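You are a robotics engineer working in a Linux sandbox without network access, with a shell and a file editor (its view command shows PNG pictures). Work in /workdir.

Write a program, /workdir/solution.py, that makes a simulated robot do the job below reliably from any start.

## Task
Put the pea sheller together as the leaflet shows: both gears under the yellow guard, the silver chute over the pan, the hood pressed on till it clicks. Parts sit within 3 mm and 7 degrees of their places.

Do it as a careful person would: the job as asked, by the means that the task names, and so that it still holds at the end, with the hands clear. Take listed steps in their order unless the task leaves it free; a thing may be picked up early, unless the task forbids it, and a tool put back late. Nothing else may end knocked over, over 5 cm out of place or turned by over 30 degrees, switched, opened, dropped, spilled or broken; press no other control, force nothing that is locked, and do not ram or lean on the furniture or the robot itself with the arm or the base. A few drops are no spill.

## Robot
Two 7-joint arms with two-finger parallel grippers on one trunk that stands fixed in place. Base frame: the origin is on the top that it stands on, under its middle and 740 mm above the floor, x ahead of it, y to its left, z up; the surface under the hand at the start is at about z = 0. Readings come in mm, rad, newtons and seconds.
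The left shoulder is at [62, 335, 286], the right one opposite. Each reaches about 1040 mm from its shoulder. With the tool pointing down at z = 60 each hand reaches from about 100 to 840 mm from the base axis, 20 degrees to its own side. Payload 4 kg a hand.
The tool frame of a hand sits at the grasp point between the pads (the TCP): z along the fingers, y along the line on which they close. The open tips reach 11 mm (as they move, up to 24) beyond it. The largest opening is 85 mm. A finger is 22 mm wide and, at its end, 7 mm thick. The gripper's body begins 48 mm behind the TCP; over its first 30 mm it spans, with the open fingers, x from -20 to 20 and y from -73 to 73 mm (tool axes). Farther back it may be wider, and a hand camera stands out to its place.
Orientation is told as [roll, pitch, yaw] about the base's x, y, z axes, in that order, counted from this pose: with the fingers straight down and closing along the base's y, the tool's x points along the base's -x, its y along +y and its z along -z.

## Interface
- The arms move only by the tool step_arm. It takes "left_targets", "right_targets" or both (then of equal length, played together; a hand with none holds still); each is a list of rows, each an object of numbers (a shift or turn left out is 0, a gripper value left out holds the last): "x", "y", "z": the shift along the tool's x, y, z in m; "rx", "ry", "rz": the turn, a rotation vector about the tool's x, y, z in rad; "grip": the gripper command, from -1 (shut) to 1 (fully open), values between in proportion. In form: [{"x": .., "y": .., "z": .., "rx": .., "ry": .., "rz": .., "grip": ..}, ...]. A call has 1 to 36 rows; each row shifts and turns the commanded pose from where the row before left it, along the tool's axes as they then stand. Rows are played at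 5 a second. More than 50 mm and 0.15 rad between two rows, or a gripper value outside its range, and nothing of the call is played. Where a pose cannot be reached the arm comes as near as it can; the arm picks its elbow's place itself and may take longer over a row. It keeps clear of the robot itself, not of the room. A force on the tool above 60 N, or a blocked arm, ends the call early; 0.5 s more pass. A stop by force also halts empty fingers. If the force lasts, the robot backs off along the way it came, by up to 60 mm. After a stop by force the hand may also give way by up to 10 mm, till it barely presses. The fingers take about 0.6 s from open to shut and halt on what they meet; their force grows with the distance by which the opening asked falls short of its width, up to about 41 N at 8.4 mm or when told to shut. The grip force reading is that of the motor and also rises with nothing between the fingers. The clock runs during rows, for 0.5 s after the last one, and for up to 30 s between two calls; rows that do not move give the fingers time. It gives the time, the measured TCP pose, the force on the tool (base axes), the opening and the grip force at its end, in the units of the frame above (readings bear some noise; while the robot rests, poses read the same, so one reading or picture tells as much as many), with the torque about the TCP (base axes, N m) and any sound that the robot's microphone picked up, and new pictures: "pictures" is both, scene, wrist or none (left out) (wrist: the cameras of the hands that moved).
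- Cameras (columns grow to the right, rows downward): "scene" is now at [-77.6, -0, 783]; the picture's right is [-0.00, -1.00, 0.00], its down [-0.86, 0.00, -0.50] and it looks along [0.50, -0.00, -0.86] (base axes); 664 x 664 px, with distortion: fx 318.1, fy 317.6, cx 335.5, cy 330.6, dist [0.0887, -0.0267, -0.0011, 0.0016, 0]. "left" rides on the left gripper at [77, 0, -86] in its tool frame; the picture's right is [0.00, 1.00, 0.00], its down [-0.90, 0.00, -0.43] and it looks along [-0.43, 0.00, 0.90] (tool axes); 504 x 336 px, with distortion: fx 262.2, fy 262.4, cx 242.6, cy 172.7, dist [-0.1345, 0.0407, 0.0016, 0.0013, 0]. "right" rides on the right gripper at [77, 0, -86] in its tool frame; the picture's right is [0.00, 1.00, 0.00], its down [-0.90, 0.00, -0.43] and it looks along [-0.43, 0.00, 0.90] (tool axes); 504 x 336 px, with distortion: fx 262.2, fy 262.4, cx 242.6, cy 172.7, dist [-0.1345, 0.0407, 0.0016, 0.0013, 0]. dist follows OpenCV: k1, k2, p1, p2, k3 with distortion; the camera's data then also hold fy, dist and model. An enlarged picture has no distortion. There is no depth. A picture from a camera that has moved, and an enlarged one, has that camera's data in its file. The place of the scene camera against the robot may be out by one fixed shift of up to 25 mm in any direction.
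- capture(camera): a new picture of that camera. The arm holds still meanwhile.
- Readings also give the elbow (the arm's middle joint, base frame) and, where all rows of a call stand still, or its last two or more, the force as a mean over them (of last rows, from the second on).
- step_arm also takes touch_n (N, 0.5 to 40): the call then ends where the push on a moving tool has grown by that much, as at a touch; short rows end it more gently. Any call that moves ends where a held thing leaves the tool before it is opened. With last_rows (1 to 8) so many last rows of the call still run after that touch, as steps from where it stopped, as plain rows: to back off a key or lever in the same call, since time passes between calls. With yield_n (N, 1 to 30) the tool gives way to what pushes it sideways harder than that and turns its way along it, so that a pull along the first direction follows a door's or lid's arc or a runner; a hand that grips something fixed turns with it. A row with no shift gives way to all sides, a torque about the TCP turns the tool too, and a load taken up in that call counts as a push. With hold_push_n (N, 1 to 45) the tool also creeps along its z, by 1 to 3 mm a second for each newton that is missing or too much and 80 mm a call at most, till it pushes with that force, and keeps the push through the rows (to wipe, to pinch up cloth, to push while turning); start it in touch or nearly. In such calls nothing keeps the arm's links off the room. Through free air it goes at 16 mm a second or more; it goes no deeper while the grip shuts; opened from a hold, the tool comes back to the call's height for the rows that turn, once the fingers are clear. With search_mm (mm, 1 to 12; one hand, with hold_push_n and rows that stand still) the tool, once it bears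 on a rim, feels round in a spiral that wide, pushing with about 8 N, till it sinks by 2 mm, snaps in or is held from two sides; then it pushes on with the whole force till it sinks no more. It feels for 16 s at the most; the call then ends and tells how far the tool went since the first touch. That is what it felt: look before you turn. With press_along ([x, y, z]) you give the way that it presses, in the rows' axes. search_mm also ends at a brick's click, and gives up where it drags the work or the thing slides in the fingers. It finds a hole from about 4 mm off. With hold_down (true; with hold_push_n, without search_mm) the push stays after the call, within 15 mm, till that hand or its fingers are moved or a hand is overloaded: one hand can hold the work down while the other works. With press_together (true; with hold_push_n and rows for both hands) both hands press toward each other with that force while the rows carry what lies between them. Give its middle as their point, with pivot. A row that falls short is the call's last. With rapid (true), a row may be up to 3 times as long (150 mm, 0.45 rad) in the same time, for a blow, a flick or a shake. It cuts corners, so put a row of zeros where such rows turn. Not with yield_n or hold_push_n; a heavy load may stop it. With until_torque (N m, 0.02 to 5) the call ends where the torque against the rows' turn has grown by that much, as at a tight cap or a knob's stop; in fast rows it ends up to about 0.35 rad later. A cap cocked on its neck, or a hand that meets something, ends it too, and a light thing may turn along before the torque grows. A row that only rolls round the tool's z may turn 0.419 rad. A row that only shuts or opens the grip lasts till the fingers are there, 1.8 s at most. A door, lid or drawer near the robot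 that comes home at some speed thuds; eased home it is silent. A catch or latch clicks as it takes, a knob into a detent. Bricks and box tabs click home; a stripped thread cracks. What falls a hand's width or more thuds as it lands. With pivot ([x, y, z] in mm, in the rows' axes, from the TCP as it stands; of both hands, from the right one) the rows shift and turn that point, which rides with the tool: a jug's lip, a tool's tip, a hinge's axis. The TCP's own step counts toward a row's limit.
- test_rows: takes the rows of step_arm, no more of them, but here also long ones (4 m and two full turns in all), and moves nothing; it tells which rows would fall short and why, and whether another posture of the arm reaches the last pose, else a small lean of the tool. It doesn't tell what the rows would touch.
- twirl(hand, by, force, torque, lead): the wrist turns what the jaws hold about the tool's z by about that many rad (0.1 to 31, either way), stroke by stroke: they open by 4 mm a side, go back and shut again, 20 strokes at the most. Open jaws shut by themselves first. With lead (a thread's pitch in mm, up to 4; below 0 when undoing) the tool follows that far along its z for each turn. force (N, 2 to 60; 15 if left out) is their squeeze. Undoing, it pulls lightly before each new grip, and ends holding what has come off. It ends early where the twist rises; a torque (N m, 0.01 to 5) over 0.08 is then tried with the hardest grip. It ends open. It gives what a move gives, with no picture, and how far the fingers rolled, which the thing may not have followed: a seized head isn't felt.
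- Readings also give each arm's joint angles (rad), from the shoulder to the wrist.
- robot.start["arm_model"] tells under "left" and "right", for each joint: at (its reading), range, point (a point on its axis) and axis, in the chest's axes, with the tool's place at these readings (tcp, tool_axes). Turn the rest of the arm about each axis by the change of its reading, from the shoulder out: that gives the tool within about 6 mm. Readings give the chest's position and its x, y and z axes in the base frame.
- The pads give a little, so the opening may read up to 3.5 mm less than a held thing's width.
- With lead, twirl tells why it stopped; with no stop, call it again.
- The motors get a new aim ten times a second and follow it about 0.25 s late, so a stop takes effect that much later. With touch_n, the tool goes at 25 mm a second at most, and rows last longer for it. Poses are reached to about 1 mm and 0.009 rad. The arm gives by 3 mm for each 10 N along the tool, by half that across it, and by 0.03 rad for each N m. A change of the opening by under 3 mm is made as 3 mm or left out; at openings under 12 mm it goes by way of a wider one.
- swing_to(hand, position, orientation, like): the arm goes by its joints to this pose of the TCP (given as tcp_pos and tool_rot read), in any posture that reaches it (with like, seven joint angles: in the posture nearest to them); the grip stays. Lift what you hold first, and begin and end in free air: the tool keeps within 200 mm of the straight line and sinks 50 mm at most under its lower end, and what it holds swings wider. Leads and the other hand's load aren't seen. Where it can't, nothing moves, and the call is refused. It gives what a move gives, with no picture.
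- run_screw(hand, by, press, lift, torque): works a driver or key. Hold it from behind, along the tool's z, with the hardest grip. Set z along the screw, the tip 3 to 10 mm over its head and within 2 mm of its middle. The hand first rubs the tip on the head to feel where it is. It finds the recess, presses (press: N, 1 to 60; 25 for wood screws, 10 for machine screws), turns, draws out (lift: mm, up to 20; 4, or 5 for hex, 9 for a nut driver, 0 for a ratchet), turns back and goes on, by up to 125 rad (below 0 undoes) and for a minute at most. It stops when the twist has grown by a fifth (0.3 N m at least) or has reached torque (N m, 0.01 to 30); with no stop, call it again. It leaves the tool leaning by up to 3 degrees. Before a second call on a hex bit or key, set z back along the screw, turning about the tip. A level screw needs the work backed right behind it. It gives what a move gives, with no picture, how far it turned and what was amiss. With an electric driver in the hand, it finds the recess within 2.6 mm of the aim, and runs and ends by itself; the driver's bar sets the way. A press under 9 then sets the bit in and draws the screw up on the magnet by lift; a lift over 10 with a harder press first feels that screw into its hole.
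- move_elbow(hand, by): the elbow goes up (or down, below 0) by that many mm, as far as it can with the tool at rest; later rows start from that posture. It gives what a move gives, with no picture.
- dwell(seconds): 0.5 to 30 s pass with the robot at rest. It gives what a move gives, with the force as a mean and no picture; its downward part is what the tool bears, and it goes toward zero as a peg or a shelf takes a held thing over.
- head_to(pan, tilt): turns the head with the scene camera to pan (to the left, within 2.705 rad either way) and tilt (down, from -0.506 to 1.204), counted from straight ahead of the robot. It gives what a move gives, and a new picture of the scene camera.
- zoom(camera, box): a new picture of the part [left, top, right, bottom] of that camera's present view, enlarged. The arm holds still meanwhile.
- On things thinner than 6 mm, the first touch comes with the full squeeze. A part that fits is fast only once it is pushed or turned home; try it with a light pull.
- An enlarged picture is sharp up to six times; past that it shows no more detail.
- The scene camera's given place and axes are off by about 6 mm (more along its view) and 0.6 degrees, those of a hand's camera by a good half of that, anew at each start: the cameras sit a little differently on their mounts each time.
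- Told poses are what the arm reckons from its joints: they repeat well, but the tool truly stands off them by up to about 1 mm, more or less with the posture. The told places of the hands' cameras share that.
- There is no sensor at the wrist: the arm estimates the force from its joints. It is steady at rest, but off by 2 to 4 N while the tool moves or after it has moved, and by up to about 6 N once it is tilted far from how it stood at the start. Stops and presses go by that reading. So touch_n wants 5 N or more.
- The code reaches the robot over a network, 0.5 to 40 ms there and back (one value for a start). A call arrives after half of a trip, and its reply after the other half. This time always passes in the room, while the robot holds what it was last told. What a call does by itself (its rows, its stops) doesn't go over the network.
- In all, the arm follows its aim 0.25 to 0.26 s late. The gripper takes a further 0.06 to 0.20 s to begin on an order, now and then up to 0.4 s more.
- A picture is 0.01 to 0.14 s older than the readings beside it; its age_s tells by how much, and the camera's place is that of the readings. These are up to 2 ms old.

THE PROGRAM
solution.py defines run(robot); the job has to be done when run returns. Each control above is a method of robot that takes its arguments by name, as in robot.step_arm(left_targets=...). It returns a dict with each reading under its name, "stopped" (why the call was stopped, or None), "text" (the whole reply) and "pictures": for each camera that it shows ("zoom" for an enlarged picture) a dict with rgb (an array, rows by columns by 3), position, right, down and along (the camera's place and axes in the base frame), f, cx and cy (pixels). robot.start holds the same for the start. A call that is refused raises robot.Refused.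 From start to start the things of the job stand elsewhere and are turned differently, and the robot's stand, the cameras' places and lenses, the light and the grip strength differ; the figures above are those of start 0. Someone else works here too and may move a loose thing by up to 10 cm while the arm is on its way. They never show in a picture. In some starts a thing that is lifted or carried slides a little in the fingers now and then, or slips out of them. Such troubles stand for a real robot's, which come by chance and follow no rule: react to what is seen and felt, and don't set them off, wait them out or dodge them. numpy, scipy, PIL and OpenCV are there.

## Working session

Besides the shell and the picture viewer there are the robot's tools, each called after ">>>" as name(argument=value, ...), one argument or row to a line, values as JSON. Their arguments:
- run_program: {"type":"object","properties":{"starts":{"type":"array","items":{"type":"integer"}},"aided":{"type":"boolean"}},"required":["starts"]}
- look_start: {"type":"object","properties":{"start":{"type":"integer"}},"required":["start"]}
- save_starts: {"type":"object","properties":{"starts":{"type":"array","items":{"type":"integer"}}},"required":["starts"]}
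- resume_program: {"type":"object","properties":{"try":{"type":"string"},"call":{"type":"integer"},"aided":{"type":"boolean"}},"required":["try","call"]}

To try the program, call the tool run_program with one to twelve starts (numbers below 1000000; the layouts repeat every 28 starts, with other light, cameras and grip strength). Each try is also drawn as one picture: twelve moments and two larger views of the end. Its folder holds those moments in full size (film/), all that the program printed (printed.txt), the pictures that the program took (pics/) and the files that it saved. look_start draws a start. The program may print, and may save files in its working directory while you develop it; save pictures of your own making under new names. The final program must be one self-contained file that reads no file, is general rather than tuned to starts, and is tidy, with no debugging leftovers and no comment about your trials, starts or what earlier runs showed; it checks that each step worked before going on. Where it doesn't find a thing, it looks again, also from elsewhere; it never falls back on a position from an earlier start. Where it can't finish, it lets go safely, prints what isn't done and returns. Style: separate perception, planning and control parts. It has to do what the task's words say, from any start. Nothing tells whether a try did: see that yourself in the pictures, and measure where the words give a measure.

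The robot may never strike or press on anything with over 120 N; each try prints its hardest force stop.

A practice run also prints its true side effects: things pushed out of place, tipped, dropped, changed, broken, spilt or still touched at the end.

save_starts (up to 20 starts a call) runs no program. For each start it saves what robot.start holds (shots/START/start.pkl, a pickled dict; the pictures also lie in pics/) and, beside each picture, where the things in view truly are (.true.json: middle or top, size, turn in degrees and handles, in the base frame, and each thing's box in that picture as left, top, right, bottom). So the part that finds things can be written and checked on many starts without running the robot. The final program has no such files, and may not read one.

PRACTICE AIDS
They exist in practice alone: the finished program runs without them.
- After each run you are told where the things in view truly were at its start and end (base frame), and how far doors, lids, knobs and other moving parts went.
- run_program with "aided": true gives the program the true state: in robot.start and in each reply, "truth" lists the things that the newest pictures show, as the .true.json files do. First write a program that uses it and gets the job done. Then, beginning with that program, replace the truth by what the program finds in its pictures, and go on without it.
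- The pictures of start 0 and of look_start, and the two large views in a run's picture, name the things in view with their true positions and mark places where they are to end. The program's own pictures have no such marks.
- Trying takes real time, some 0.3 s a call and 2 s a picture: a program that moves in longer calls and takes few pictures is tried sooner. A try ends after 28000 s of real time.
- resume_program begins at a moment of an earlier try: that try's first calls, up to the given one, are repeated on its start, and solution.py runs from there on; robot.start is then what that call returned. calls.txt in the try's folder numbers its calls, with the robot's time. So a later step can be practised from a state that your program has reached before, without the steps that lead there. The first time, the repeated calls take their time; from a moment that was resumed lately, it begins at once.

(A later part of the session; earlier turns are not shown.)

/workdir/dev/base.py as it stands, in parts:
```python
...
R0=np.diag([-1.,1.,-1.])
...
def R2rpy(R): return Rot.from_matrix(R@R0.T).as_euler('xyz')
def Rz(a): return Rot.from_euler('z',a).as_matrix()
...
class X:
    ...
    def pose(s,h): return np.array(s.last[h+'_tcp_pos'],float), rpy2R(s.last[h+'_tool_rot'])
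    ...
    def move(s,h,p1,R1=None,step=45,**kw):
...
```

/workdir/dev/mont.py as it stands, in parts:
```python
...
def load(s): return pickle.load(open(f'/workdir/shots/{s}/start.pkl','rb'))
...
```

View /workdir/view/a.png

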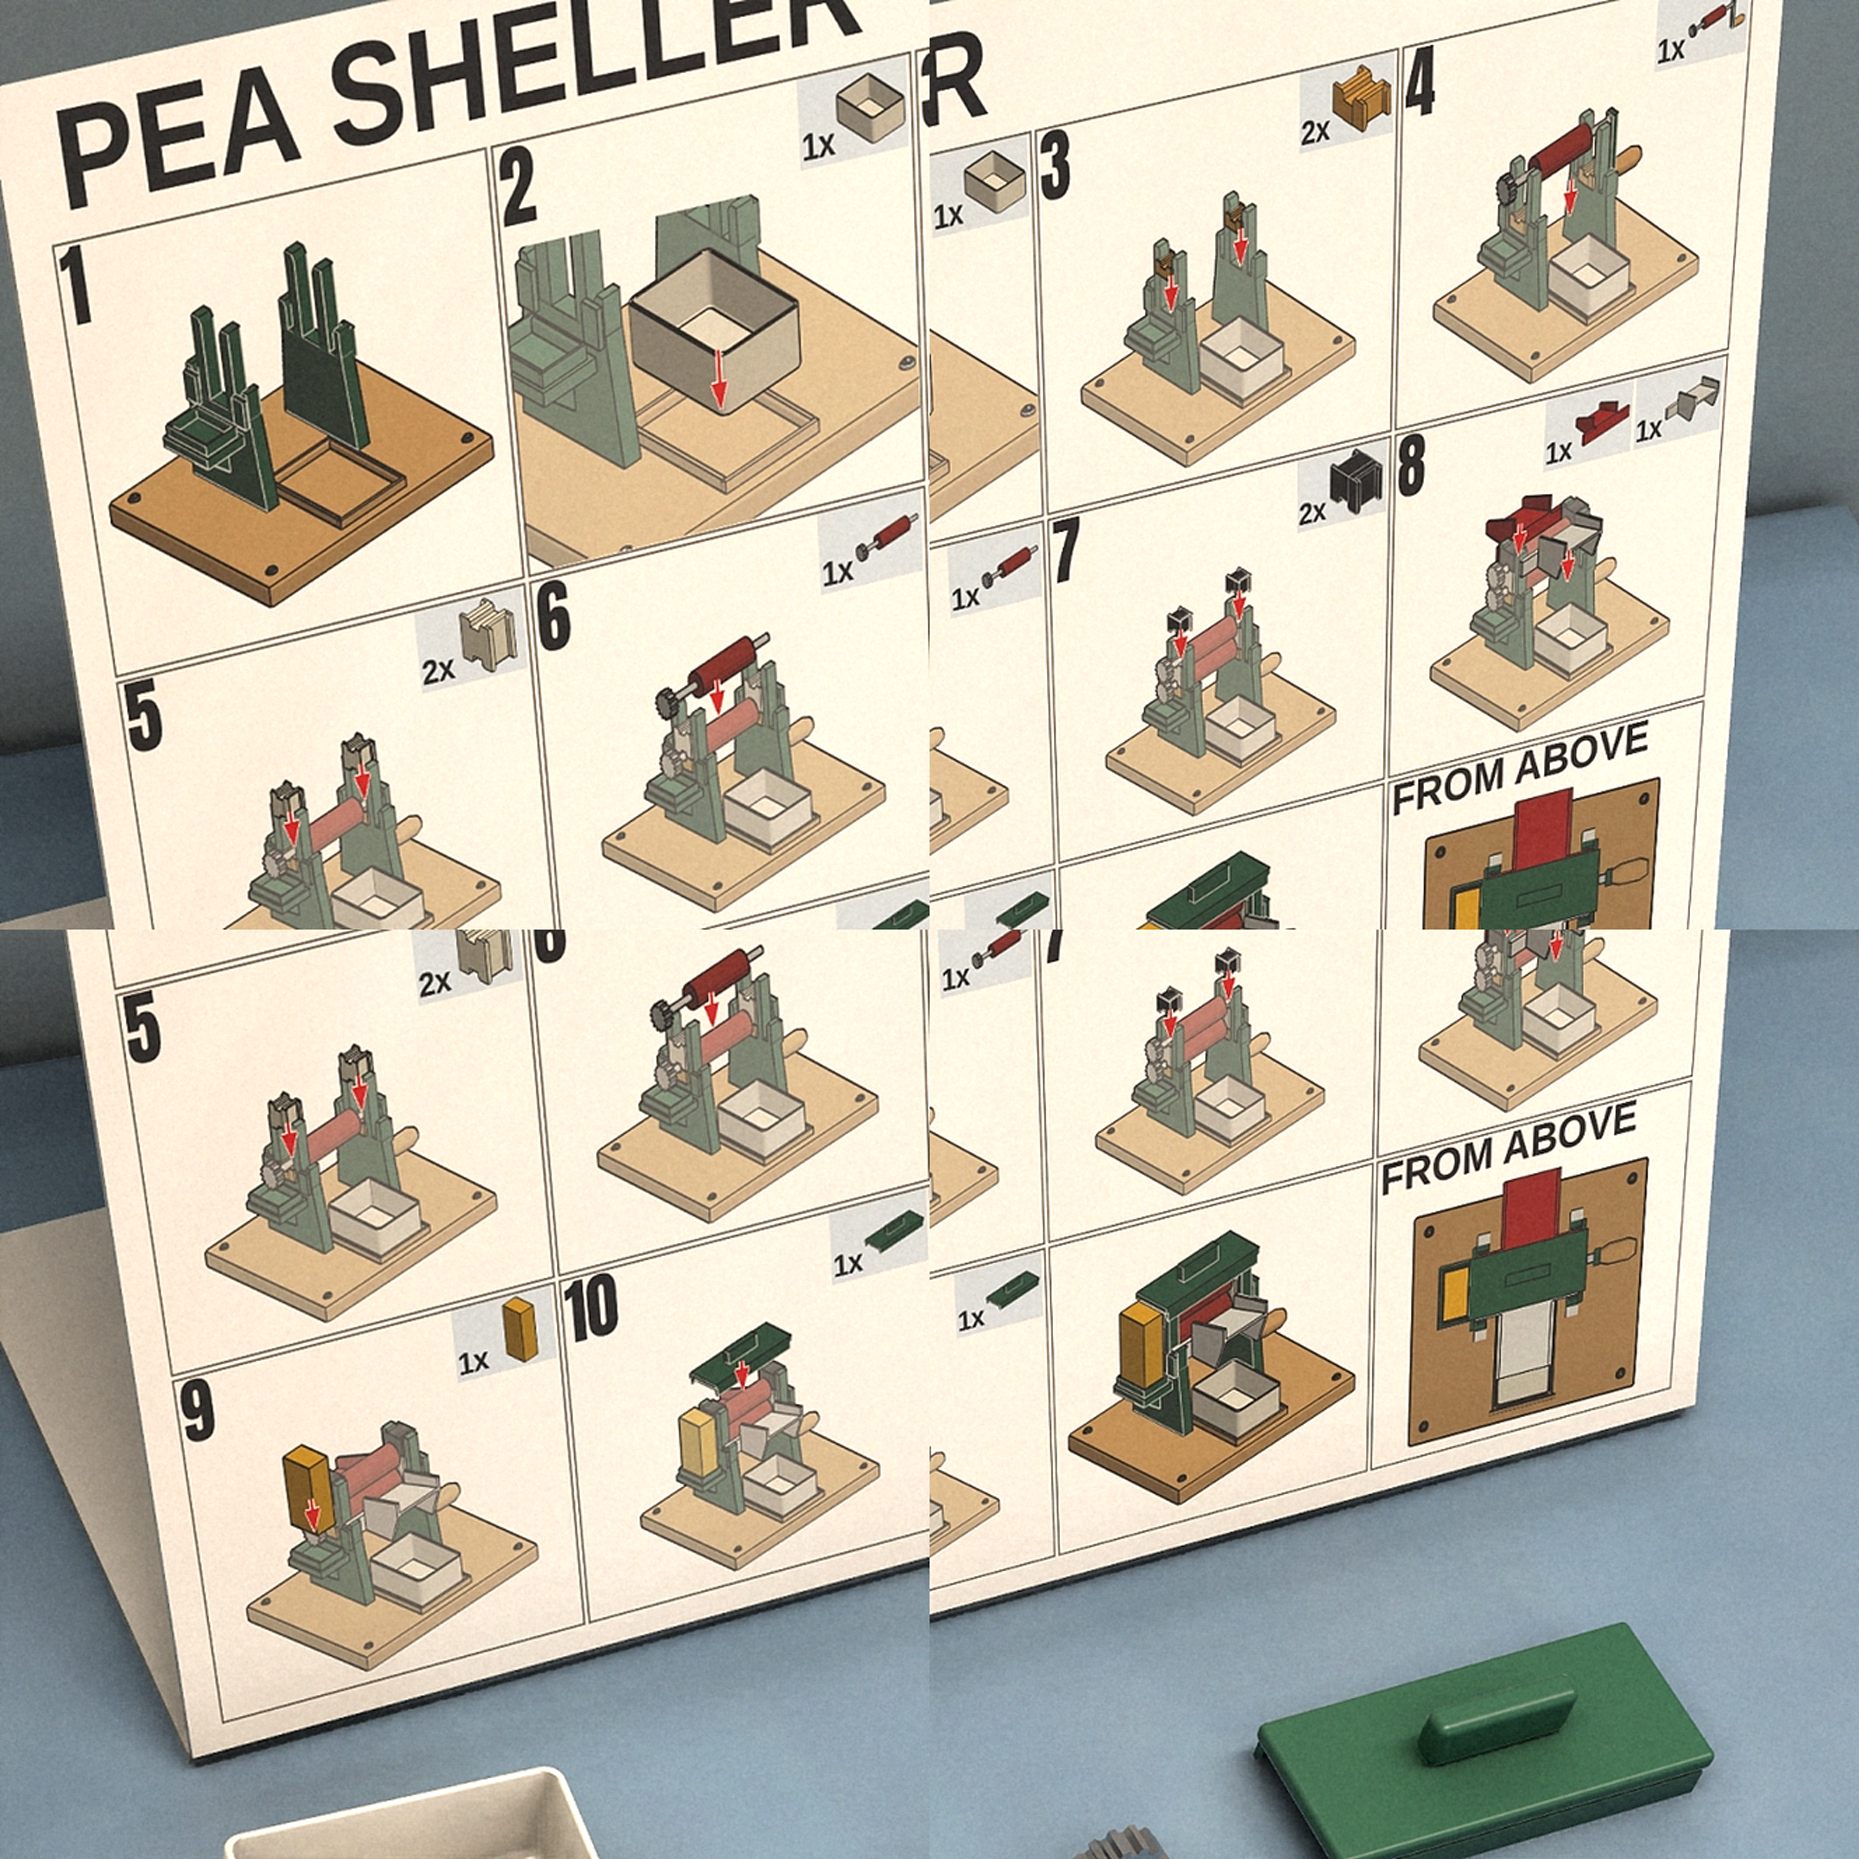

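```bash
cd /workdir; cat >> dev/base.py <<'E'
CP=np.array([77.,0,-86]); CR=np.array([[0,1,0],[-.903,0,-.4296],[-.4296,0,.903]]).T
def proj(pic,P):
    R=np.array([pic['right'],pic['down'],pic['along']]); q=(np.atleast_2d(P)-pic['position'])@R.T
    x,y=q[:,0]/q[:,2],q[:,1]/q[:,2]
    if 'dist' in pic:
        k1,k2,p1,p2,k3=pic['dist']; r2=x*x+y*y; g=1+k1*r2+k2*r2*r2
        x,y=x*g+2*p1*x*y+p2*(r2+2*x*x),y*g+p1*(r2+2*y*y)+2*p2*x*y
    return np.c_[pic['f']*x+pic['cx'],pic.get('fy',pic['f'])*y+pic['cy']]
def view_pose(T,az,el,dist,roll=0):
    # camera stands at azimuth az (deg), elevation el from the target; fingers below the picture
    az,el=np.radians([az,el]); d=-np.array([np.cos(el)*np.cos(az),np.cos(el)*np.sin(az),np.sin(el)])
    right=np.array([-np.sin(az),np.cos(az),0]); down=np.cross(d,right)
    Rc=np.c_[right,down,d]@Rz(np.radians(roll))
    R=Rc@CR.T; R=Rot.from_matrix(R).as_matrix(); C=np.array(T)-d*dist
    return C-R@CP,R
def swing(x,h,p,R,**kw):
    try:
        x.last=x.r.swing_to(hand=h,position=[float(v) for v in p],orientation=[float(v) for v in R2rpy(R)],**kw); return True
    except x.r.Refused as e:
        print('refused',np.round(p),str(e)[:150]); return False
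def campic(x,h):
    p,R=x.pose(h); pic=dict(x.r.start['pictures'][h]) if h in x.r.start['pictures'] else dict(f=262.2,cx=243,cy=172); Rc=R@CR
    pic.update(position=p+R@CP,right=Rc[:,0],down=Rc[:,1],along=Rc[:,2]); return pic
def zoom_at(x,h,T,half,tag=None):
    pic=campic(x,h); uv=proj(pic,np.array(T,float))[0]; r=half*pic['f']/np.linalg.norm(pic['position']-T); r=max(r,28)
    b=[uv[0]-1.5*r,uv[1]-r,uv[0]+1.5*r,uv[1]+r]; b=[int(np.clip(v,0,m)) for v,m in zip(b,[504,336,504,336])]
    res=x.r.zoom(camera=h,box=b); z=res['pictures']['zoom']; z['tool']=x.pose(h); z['tag']=tag; z['hand']=h; z['T']=np.array(T,float); x.log.append(z); return z
E
cat dev/base.py > solution.py; cat >> solution.py <<'E'
def run(robot):
    x=X(robot)
    x.move('right',[250,-520,420])
    F=np.array([300.,-165,0]); 
    def loc(a,b,c): return F+np.array([b,-a,c])
    h='left'
    for az,el,roll in [(90,89,0),(90,60,180),(90,35,180),(135,50,180),(170,45,180),(170,70,180),(45,50,180),(0,65,0),(-90,60,0),(-135,60,0),(-45,60,0),(-90,45,0)]:
        ok=False
        for rl in (roll,180-roll,90,-90):
            p,R=view_pose(loc(0,0,80),az,el,330,rl)
            if swing(x,h,p,R): ok=True;break
        if not ok: continue
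        print(az,el,rl,x.last[h+'_joint angles'])
        zoom_at(x,h,loc(0,0,50),120,f'all{az}_{el}')
        zoom_at(x,h,loc(-55,0,100),50,f'L{az}_{el}')
        zoom_at(x,h,loc(45,0,100),50,f'R{az}_{el}')
    pickle.dump(x.log,open('log.pkl','wb'))
E
```

```text
(no output)
```

>>> run_program(
  starts=[7],
)

```text
start 7: the program ran to its end; ended at 61 s after 53 calls; force stops 0; side effects: none; picture: runs/004_start7/film.png
truly, at the start (base frame, mm): pea pan middle [459.0, -239.0, 17.0], turned 3.0 degrees; bronze bearing middle [353.0, 21.0, 7.0], turned 75.0 degrees; bronze bearing middle [237.0, 30.0, 7.0], turned 88.0 degrees; nylon bearing middle [285.0, 247.0, 13.0], turned -132.0 degrees; nylon bearing middle [456.0, -52.0, 13.0], turned 139.0 degrees; pressure block middle [319.0, 169.0, 10.0], turned 77.0 degrees; pressure block middle [388.0, 164.0, 10.0], turned -54.0 degrees; crank roller middle [216.0, -404.0, 11.0], turned -81.0 degrees; plain roller middle [383.0, -395.0, 18.0], turned -173.0 degrees; feed chute middle [106.0, 210.0, 23.0], turned -54.0 degrees; hull chute middle [388.0, 240.0, 18.0], turned -174.0 degrees; gear guard middle [522.0, 92.0, 38.0], turned 10.0 degrees; roller hood middle [466.0, -504.0, 16.0], turned -84.0 degrees; roller rest middle [324.0, -381.0, 14.0], turned -86.0 degrees
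truly, at the end (base frame, mm): pea pan middle [459.0, -239.0, 17.0], turned 3.0 degrees; bronze bearing middle [353.0, 21.0, 7.0], turned 75.0 degrees; bronze bearing middle [237.0, 30.0, 7.0], turned 88.0 degrees; nylon bearing middle [285.0, 247.0, 13.0], turned -132.0 degrees; nylon bearing middle [456.0, -52.0, 13.0], turned 139.0 degrees; pressure block middle [319.0, 169.0, 10.0], turned 77.0 degrees; pressure block middle [388.0, 164.0, 10.0], turned -54.0 degrees; crank roller middle [216.0, -404.0, 11.0], turned -81.0 degrees; plain roller middle [383.0, -395.0, 18.0], turned -173.0 degrees; feed chute middle [106.0, 210.0, 23.0], turned -54.0 degrees; hull chute middle [388.0, 240.0, 18.0], turned -174.0 degrees; gear guard middle [522.0, 92.0, 38.0], turned 10.0 degrees; roller hood middle [466.0, -504.0, 16.0], turned -84.0 degrees; roller rest middle [324.0, -381.0, 14.0], turned -86.0 degrees; leaflet middle [652.0, -398.0, 133.0], turned -84.0 degrees
move right [ 250 -520  420] -> [ 250.4 -519.8  419.9] rot err 0.0 None [ 1.24 -0.74  0.86  1.62  0.6   1.99  2.88]
90 89 0 [1.14, 0.262, 0.271, 1.695, -0.463, 0.878, 0.923]
90 60 180 [1.518, 0.435, 0.77, 1.482, -0.368, 1.297, -2.279]
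90 35 180 [0.904, 0.14, 0.297, 2.128, -0.742, 0.71, -1.655]
135 50 180 [0.579, 0.332, -0.927, 1.768, 0.497, 1.014, 2.238]
170 45 180 [1.438, 0.412, -0.162, 1.564, 0.443, 1.154, 1.552]
170 70 180 [0.986, 0.6, -0.302, 1.087, 0.084, 1.525, 2.072]
45 50 180 [1.063, 0.564, 0.532, 1.304, -0.529, 1.414, -1.276]
refused [ 422. -165.  265.] it found no way there; nothing moved
0 65 180 [1.18, 0.688, 0.361, 0.937, -0.22, 1.545, -0.892]
refused [ 300. -303.  254.] it found no way there; nothing moved
-90 60 180 [1.173, 0.941, -0.087, 0.44, 0.106, 1.838, 0.367]
refused [ 203. -262.  254.] it found no way there; nothing moved
-135 60 180 [1.176, 0.745, -0.281, 0.855, 0.255, 1.607, 0.97]
refused [ 397. -262.  254.] it found no way there; nothing moved
-45 60 180 [1.056, 0.955, -0.031, 0.408, 0.002, 1.855, -0.295]
refused [ 300. -343.  212.] it found no way there; nothing moved
refused [ 300. -297.  258.] it found no way there; nothing moved
refused [ 267. -320.  235.] it found no way there; nothing moved
refused [ 333. -320.  235.] it found no way there; nothing moved
```

```bash
cd /workdir; cat > dev/show.py <<'E'
import sys,pickle,numpy as np,cv2
def grid(ims,cols,scale=1.0,gamma=0.7,out='/workdir/view/a.png',labels=None):
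    h=max(i.shape[0] for i in ims); w=max(i.shape[1] for i in ims); L=[]
    for k,i in enumerate(ims):
        c=np.zeros((h,w,3),np.uint8); c[:i.shape[0],:i.shape[1]]=(255*(i/255.)**gamma).astype(np.uint8)
        if scale!=1: c=cv2.resize(c,None,fx=scale,fy=scale,interpolation=cv2.INTER_CUBIC if scale>1 else cv2.INTER_AREA)
        if labels: cv2.putText(c,str(labels[k]),(4,16),0,.5,(255,255,0),1)
        L.append(c)
    while len(L)%cols: L.append(L[0]*0)
    cv2.imwrite(out,np.vstack([np.hstack(L[i:i+cols]) for i in range(0,len(L),cols)])[...,::-1])
if __name__=='__main__':
    log=pickle.load(open(sys.argv[1],'rb')); idx=eval(sys.argv[2]); idx=list(idx)
    grid([log[i]['rgb'] for i in idx],int(sys.argv[3]),float(sys.argv[4]),labels=[f"{i} {log[i].get('tag')}" for i in idx])
E
python3 dev/show.py runs/004_start7/log.pkl "range(0,33,3)" 3 1.2
```

```text
(no output)
```

View /workdir/view/a.png

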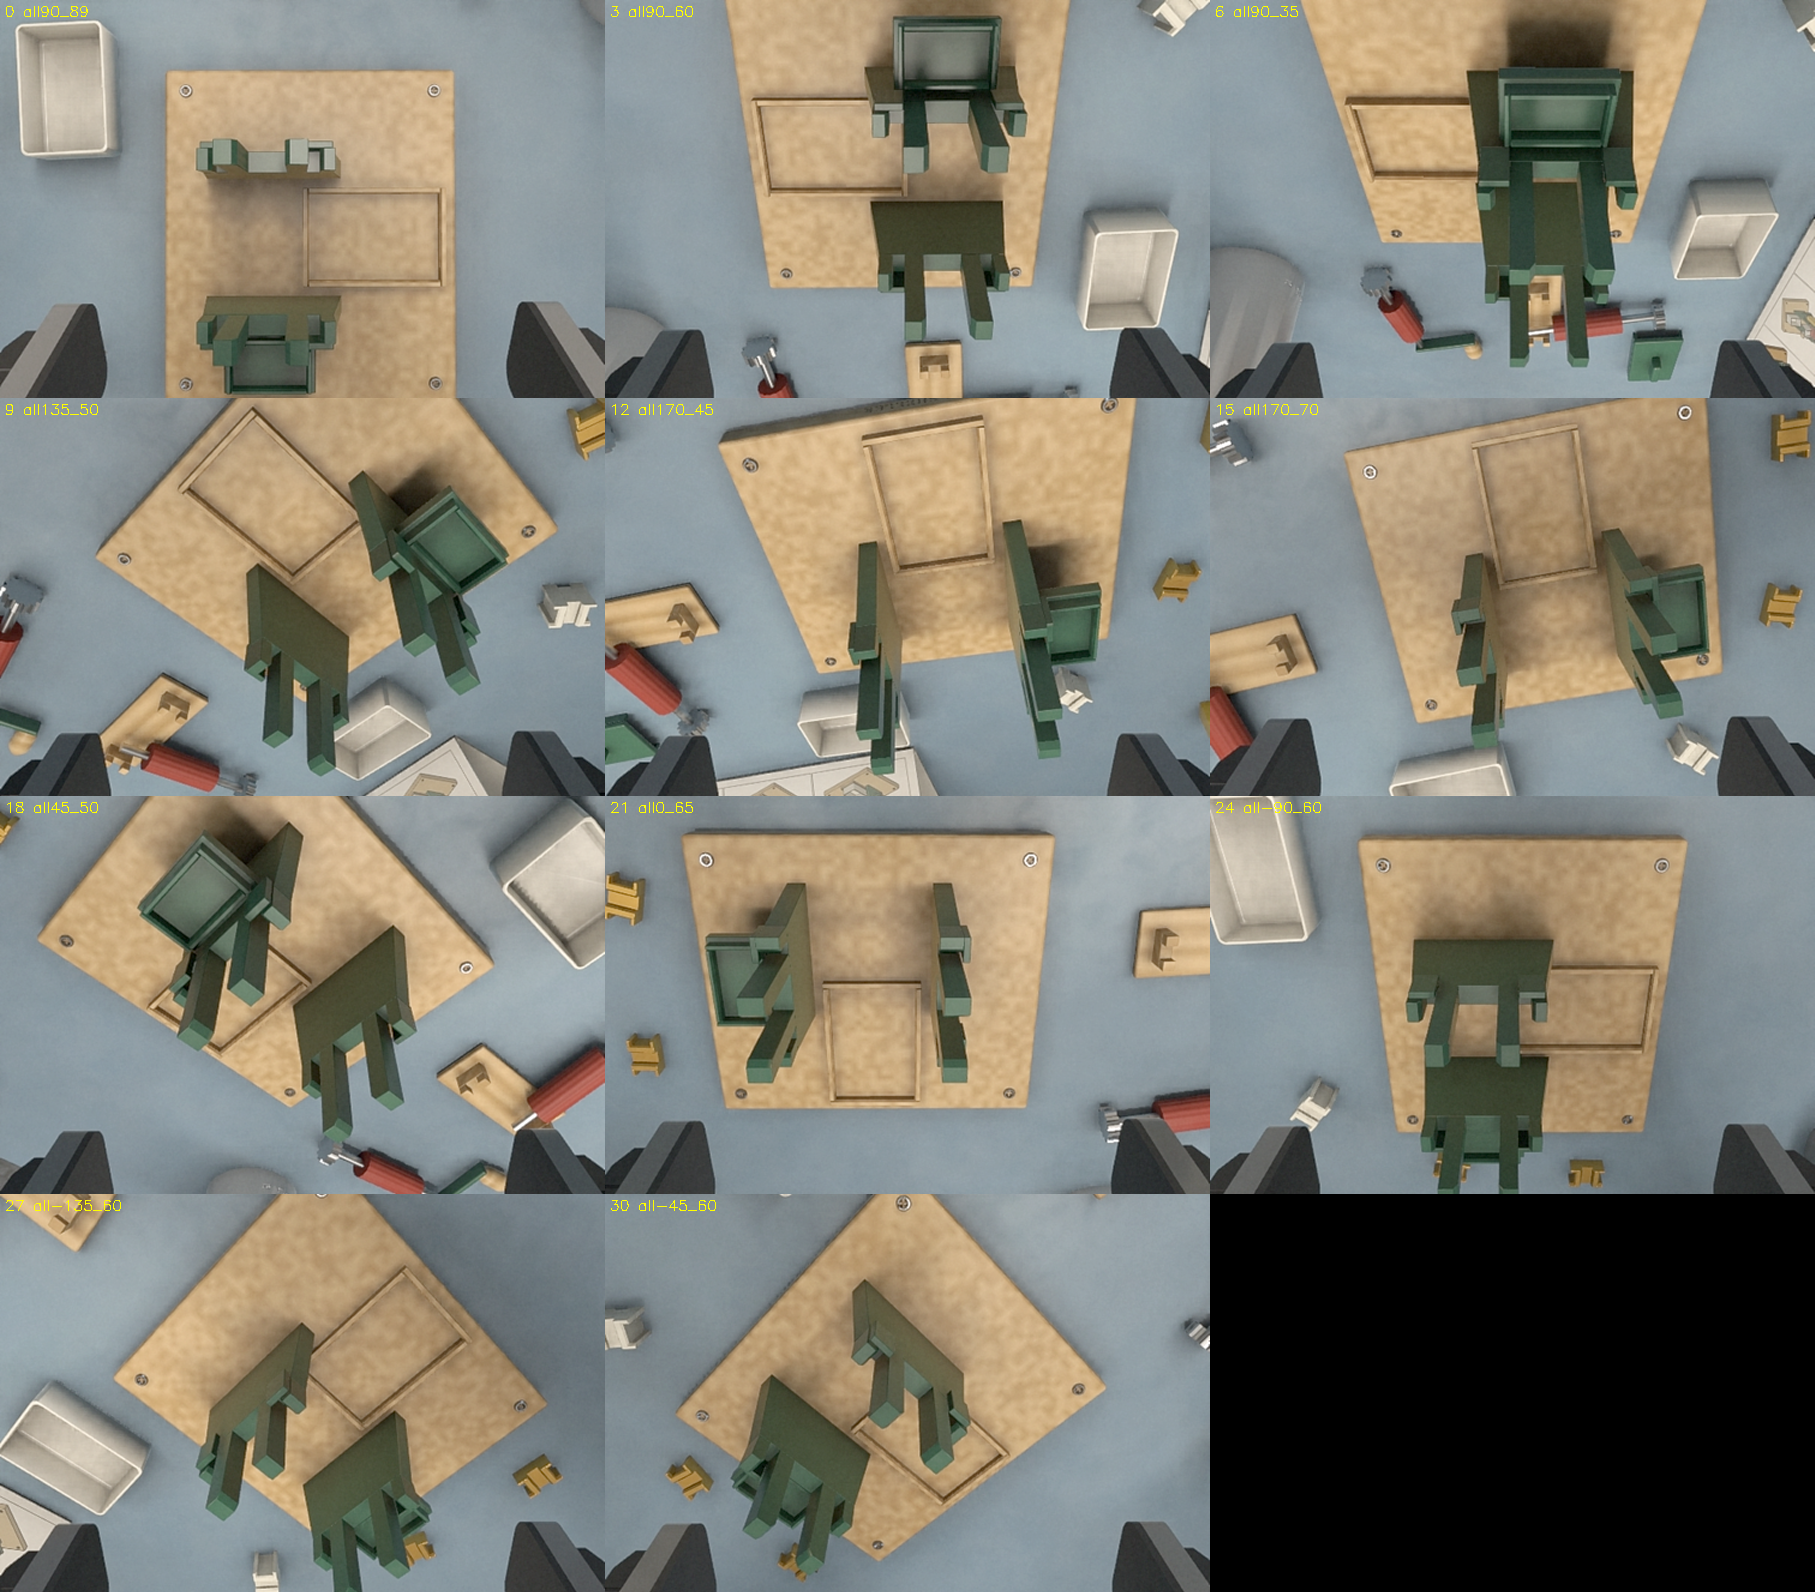

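```bash
cd /workdir; python3 - <<'E'
import sys; sys.path.insert(0,'dev')
from show import *
log=pickle.load(open('runs/004_start7/log.pkl','rb'))
idx=[1,2,4,7,10,13,19,25,29]
grid([log[i]['rgb'][::-1,::-1] for i in idx],3,1.25,gamma=.55,labels=[f"{i} {log[i].get('tag')}" for i in idx])
E
```

```text
(no output)
```

View /workdir/view/a.png

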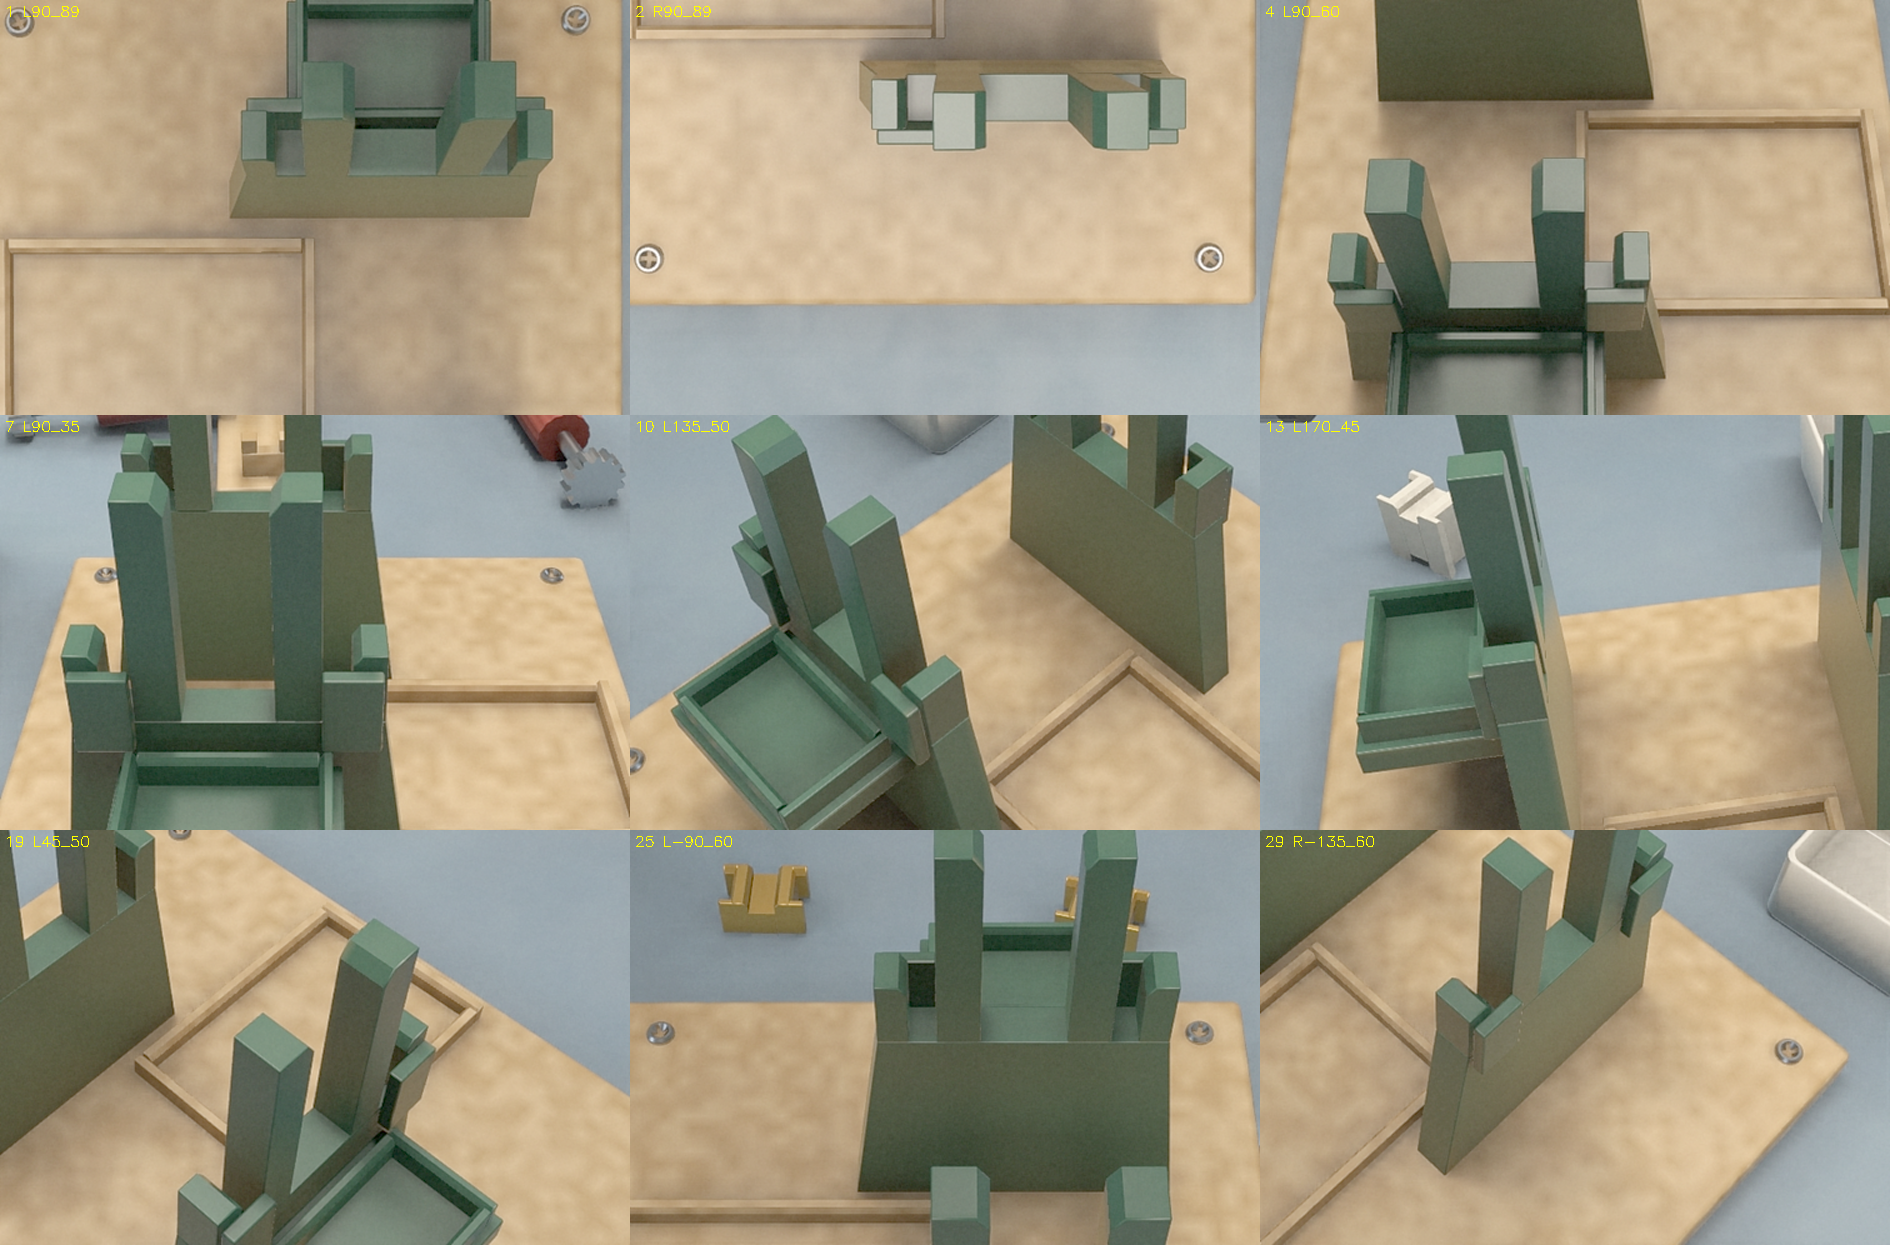

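```bash
cd /workdir; cat dev/base.py > solution.py; cat >> solution.py <<'E'
def run(robot):
    x=X(robot)
    x.move('right',[250,-520,420])
    T=robot.start['truth']; T=T['things'] if isinstance(T,dict) else T
    def tour(h,t,half,views,dist=230):
        c=np.array(t['centre'],float)
        for az,el in views:
            ok=False
            for rl in (180,0,90,-90):
                p,R=view_pose(c,az+t['yaw'],el,dist,rl)
                if p[2]<(150 if h=='right' else 105): continue
                if swing(x,h,p,R): ok=True;break
            if not ok: continue
            z=zoom_at(x,h,c,half,f"{t['name']} {az} {el}"); z['truth']=t
    def get(n,k=0): return [t for t in T if t['name']==n][k]
    V=[(0,88),(0,50),(90,50),(225,50)]
    tour('left',get('bronze bearing'),20,V)
    tour('left',get('nylon bearing'),22,V)
    tour('left',get('pressure block'),20,V)
    V=[(0,88),(0,50),(90,50),(180,50),(270,50),(45,55),(225,55)]
    tour('left',get('hull chute'),45,V)
    tour('left',get('feed chute'),45,V)
    tour('left',get('gear guard'),45,V,260)
    swing(x,'left',[300,250,400],R0)
    tour('right',get('pea pan'),45,[(0,88),(180,55),(90,55),(225,55)],280)
    tour('right',get('roller hood'),55,[(0,88),(0,55),(180,55),(270,55),(225,55),(315,55)],280)
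    tour('right',get('plain roller'),55,[(90,88),(0,60),(90,55),(270,55)],280)
    tour('right',get('crank roller'),70,[(90,88),(0,60),(180,60),(90,55),(270,55)],280)
    tour('right',get('roller rest'),55,[(90,88),(45,55)],280)
    pickle.dump(x.log,open('log.pkl','wb'))
E
```

```text
(no output)
```

>>> run_program(
  starts=[7],
  aided=true,
)

```text
start 7: the program ran to its end; ended at 288 s after 116 calls; force stops 1, the hardest at 60 N; side effects: none; picture: runs/005_start7/film.png
truly, at the start (base frame, mm): pea pan middle [459.0, -239.0, 17.0], turned 3.0 degrees; bronze bearing middle [353.0, 21.0, 7.0], turned 75.0 degrees; bronze bearing middle [237.0, 30.0, 7.0], turned 88.0 degrees; nylon bearing middle [285.0, 247.0, 13.0], turned -132.0 degrees; nylon bearing middle [456.0, -52.0, 13.0], turned 139.0 degrees; pressure block middle [319.0, 169.0, 10.0], turned 77.0 degrees; pressure block middle [388.0, 164.0, 10.0], turned -54.0 degrees; crank roller middle [216.0, -404.0, 11.0], turned -81.0 degrees; plain roller middle [383.0, -395.0, 18.0], turned -173.0 degrees; feed chute middle [106.0, 210.0, 23.0], turned -54.0 degrees; hull chute middle [388.0, 240.0, 18.0], turned -174.0 degrees; gear guard middle [522.0, 92.0, 38.0], turned 10.0 degrees; roller hood middle [466.0, -504.0, 16.0], turned -84.0 degrees; roller rest middle [324.0, -381.0, 14.0], turned -86.0 degrees
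truly, at the end (base frame, mm): pea pan middle [459.0, -239.0, 17.0], turned 3.0 degrees; bronze bearing middle [353.0, 21.0, 7.0], turned 75.0 degrees; bronze bearing middle [237.0, 30.0, 7.0], turned 88.0 degrees; nylon bearing middle [285.0, 247.0, 13.0], turned -132.0 degrees; nylon bearing middle [456.0, -52.0, 13.0], turned 139.0 degrees; pressure block middle [319.0, 169.0, 10.0], turned 77.0 degrees; pressure block middle [388.0, 164.0, 10.0], turned -54.0 degrees; crank roller middle [216.0, -404.0, 11.0], turned -81.0 degrees; plain roller middle [383.0, -395.0, 18.0], turned -173.0 degrees; feed chute middle [106.0, 210.0, 23.0], turned -54.0 degrees; hull chute middle [388.0, 240.0, 18.0], turned -174.0 degrees; gear guard middle [522.0, 92.0, 38.0], turned 10.0 degrees; roller hood middle [466.0, -504.0, 16.0], turned -84.0 degrees; roller rest middle [324.0, -381.0, 14.0], turned -86.0 degrees; leaflet middle [652.0, -398.0, 133.0], turned -84.0 degrees
move right [ 250 -520  420] -> [ 250.7 -519.2  419.5] rot err 0.0 None [ 1.24 -0.74  0.86  1.62  0.6   1.99  2.88]
refused [ 89. 233. 143.] it found no way there; nothing moved
refused [148. 240. 135.] it found no way there; nothing moved
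refused [ 76. 252. 135.] it found no way there; nothing moved
refused [ 87. 291. 114.] it found no way there; nothing moved
refused [ 35. 253. 114.] it found no way there; nothing moved
refused [ 65. 217. 139.] it found no way there; nothing moved
refused [ 44. 253. 121.] it found no way there; nothing moved
refused [ 190. -408.  181.] it found no way there; nothing moved
refused [ 146. -415.  168.] it found no way there; nothing moved
refused [ 297. -383.  184.] it found no way there; nothing moved
```

```bash
cd /workdir; cat > dev/show2.py <<'E'
import sys; sys.path.insert(0,'/workdir/dev')
from show import *
log=pickle.load(open(sys.argv[1],'rb')); idx=list(eval(sys.argv[2]))
grid([log[i]['rgb'][::-1,::-1] for i in idx],int(sys.argv[3]),float(sys.argv[4]),gamma=float(sys.argv[5]),labels=[f"{i} {log[i].get('tag')}" for i in idx])
E
python3 -c "
import pickle
print([(i,z['tag']) for i,z in enumerate(pickle.load(open('runs/005_start7/log.pkl','rb')))])"; python3 dev/show2.py runs/005_start7/log.pkl "range(12)" 4 0.95 0.75
```

```text
[(0, 'bronze bearing 0 88'), (1, 'bronze bearing 0 50'), (2, 'bronze bearing 90 50'), (3, 'bronze bearing 225 50'), (4, 'nylon bearing 0 88'), (5, 'nylon bearing 0 50'), (6, 'nylon bearing 90 50'), (7, 'nylon bearing 225 50'), (8, 'pressure block 0 88'), (9, 'pressure block 0 50'), (10, 'pressure block 90 50'), (11, 'pressure block 225 50'), (12, 'hull chute 0 88'), (13, 'hull chute 0 50'), (14, 'hull chute 90 50'), (15, 'hull chute 180 50'), (16, 'hull chute 270 50'), (17, 'hull chute 45 55'), (18, 'hull chute 225 55'), (19, 'feed chute 0 88'), (20, 'feed chute 0 50'), (21, 'feed chute 90 50'), (22, 'feed chute 270 50'), (23, 'feed chute 45 55'), (24, 'feed chute 225 55'), (25, 'gear guard 0 88'), (26, 'gear guard 0 50'), (27, 'gear guard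 90 50'), (28, 'gear guard 180 50'), (29, 'gear guard 270 50'), (30, 'gear guard 45 55'), (31, 'gear guard 225 55'), (32, 'pea pan 0 88'), (33, 'pea pan 180 55'), (34, 'pea pan 90 55'), (35, 'pea pan 225 55'), (36, 'roller hood 0 88'), (37, 'roller hood 0 55'), (38, 'roller hood 180 55'), (39, 'roller hood 270 55'), (40, 'roller hood 225 55'), (41, 'roller hood 315 55'), (42, 'plain roller 90 88'), (43, 'plain roller 0 60'), (44, 'plain roller 90 55'), (45, 'plain roller 270 55'), (46, 'crank roller 90 88'), (47, 'crank roller 0 60'), (48, 'crank roller 180 60'), (49, 'crank roller 90 55'), (50, 'roller rest 90 88'), (51, 'roller rest 45 55')]
```

View /workdir/view/a.png

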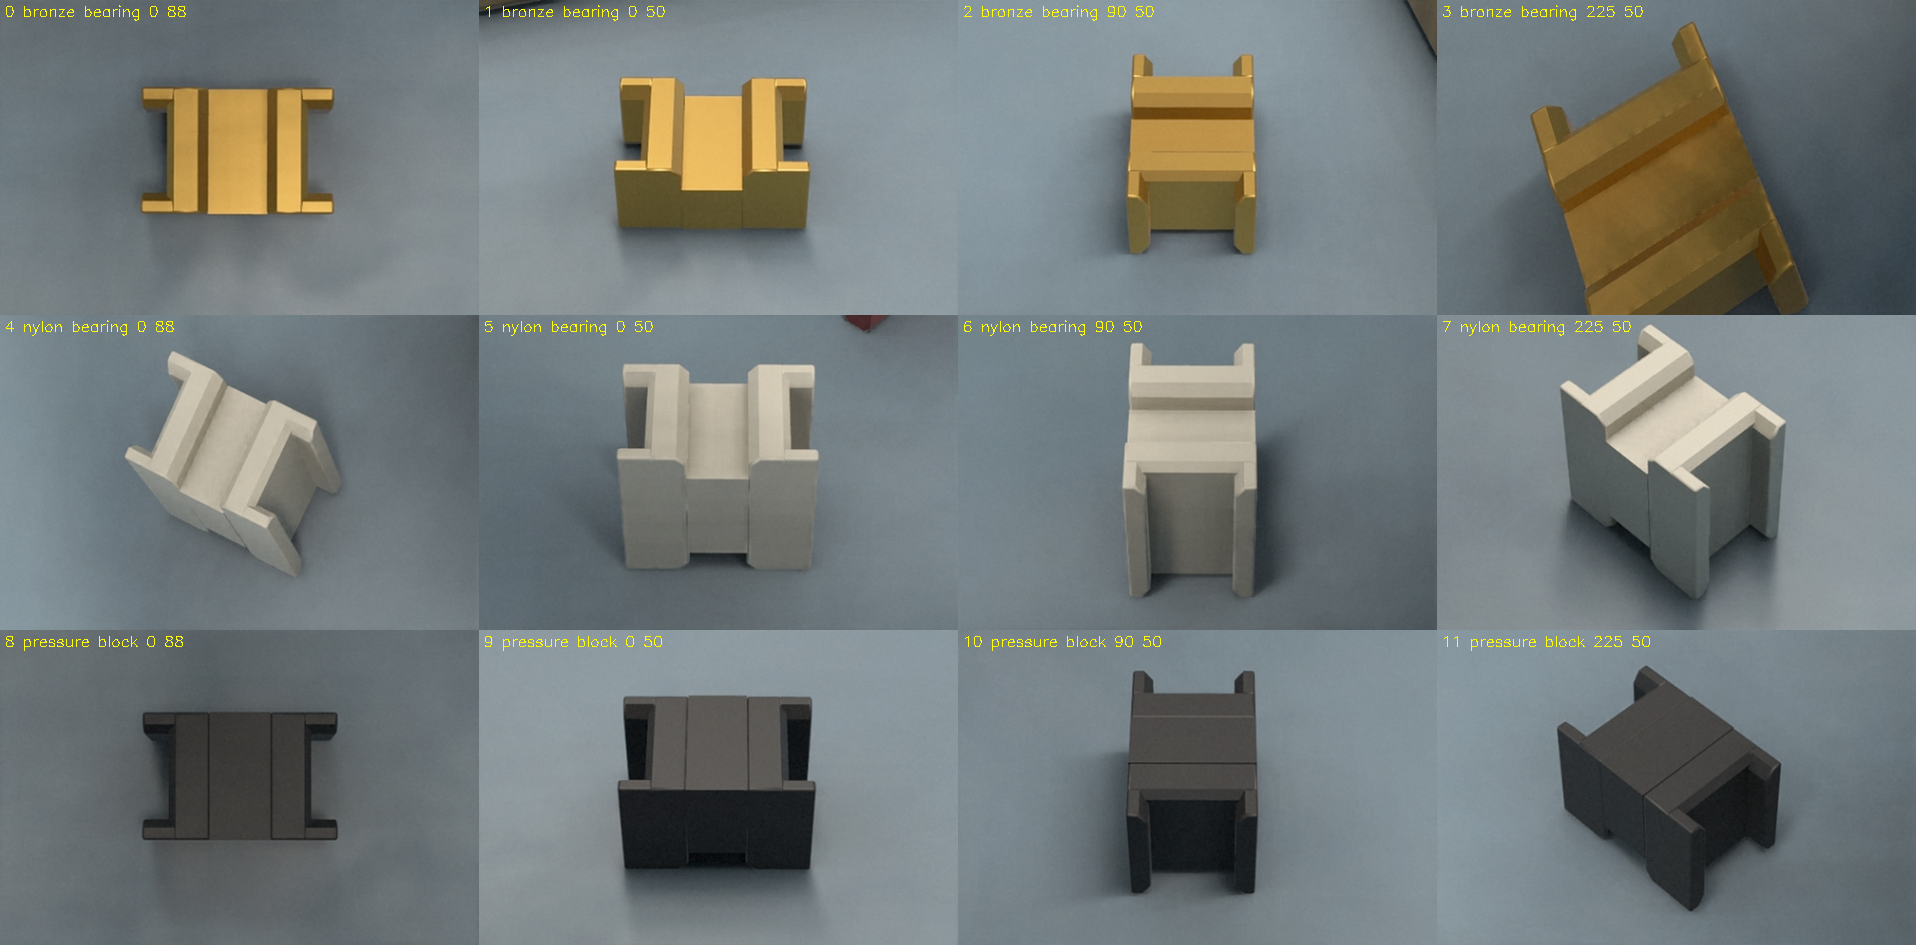

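```bash
cd /workdir; python3 dev/show2.py runs/005_start7/log.pkl "[12,13,14,15,16,17,18,19,20,21,22,23,24,25,26,27,28,29,30,31]" 4 0.95 0.75
```

```text
(no output)
```

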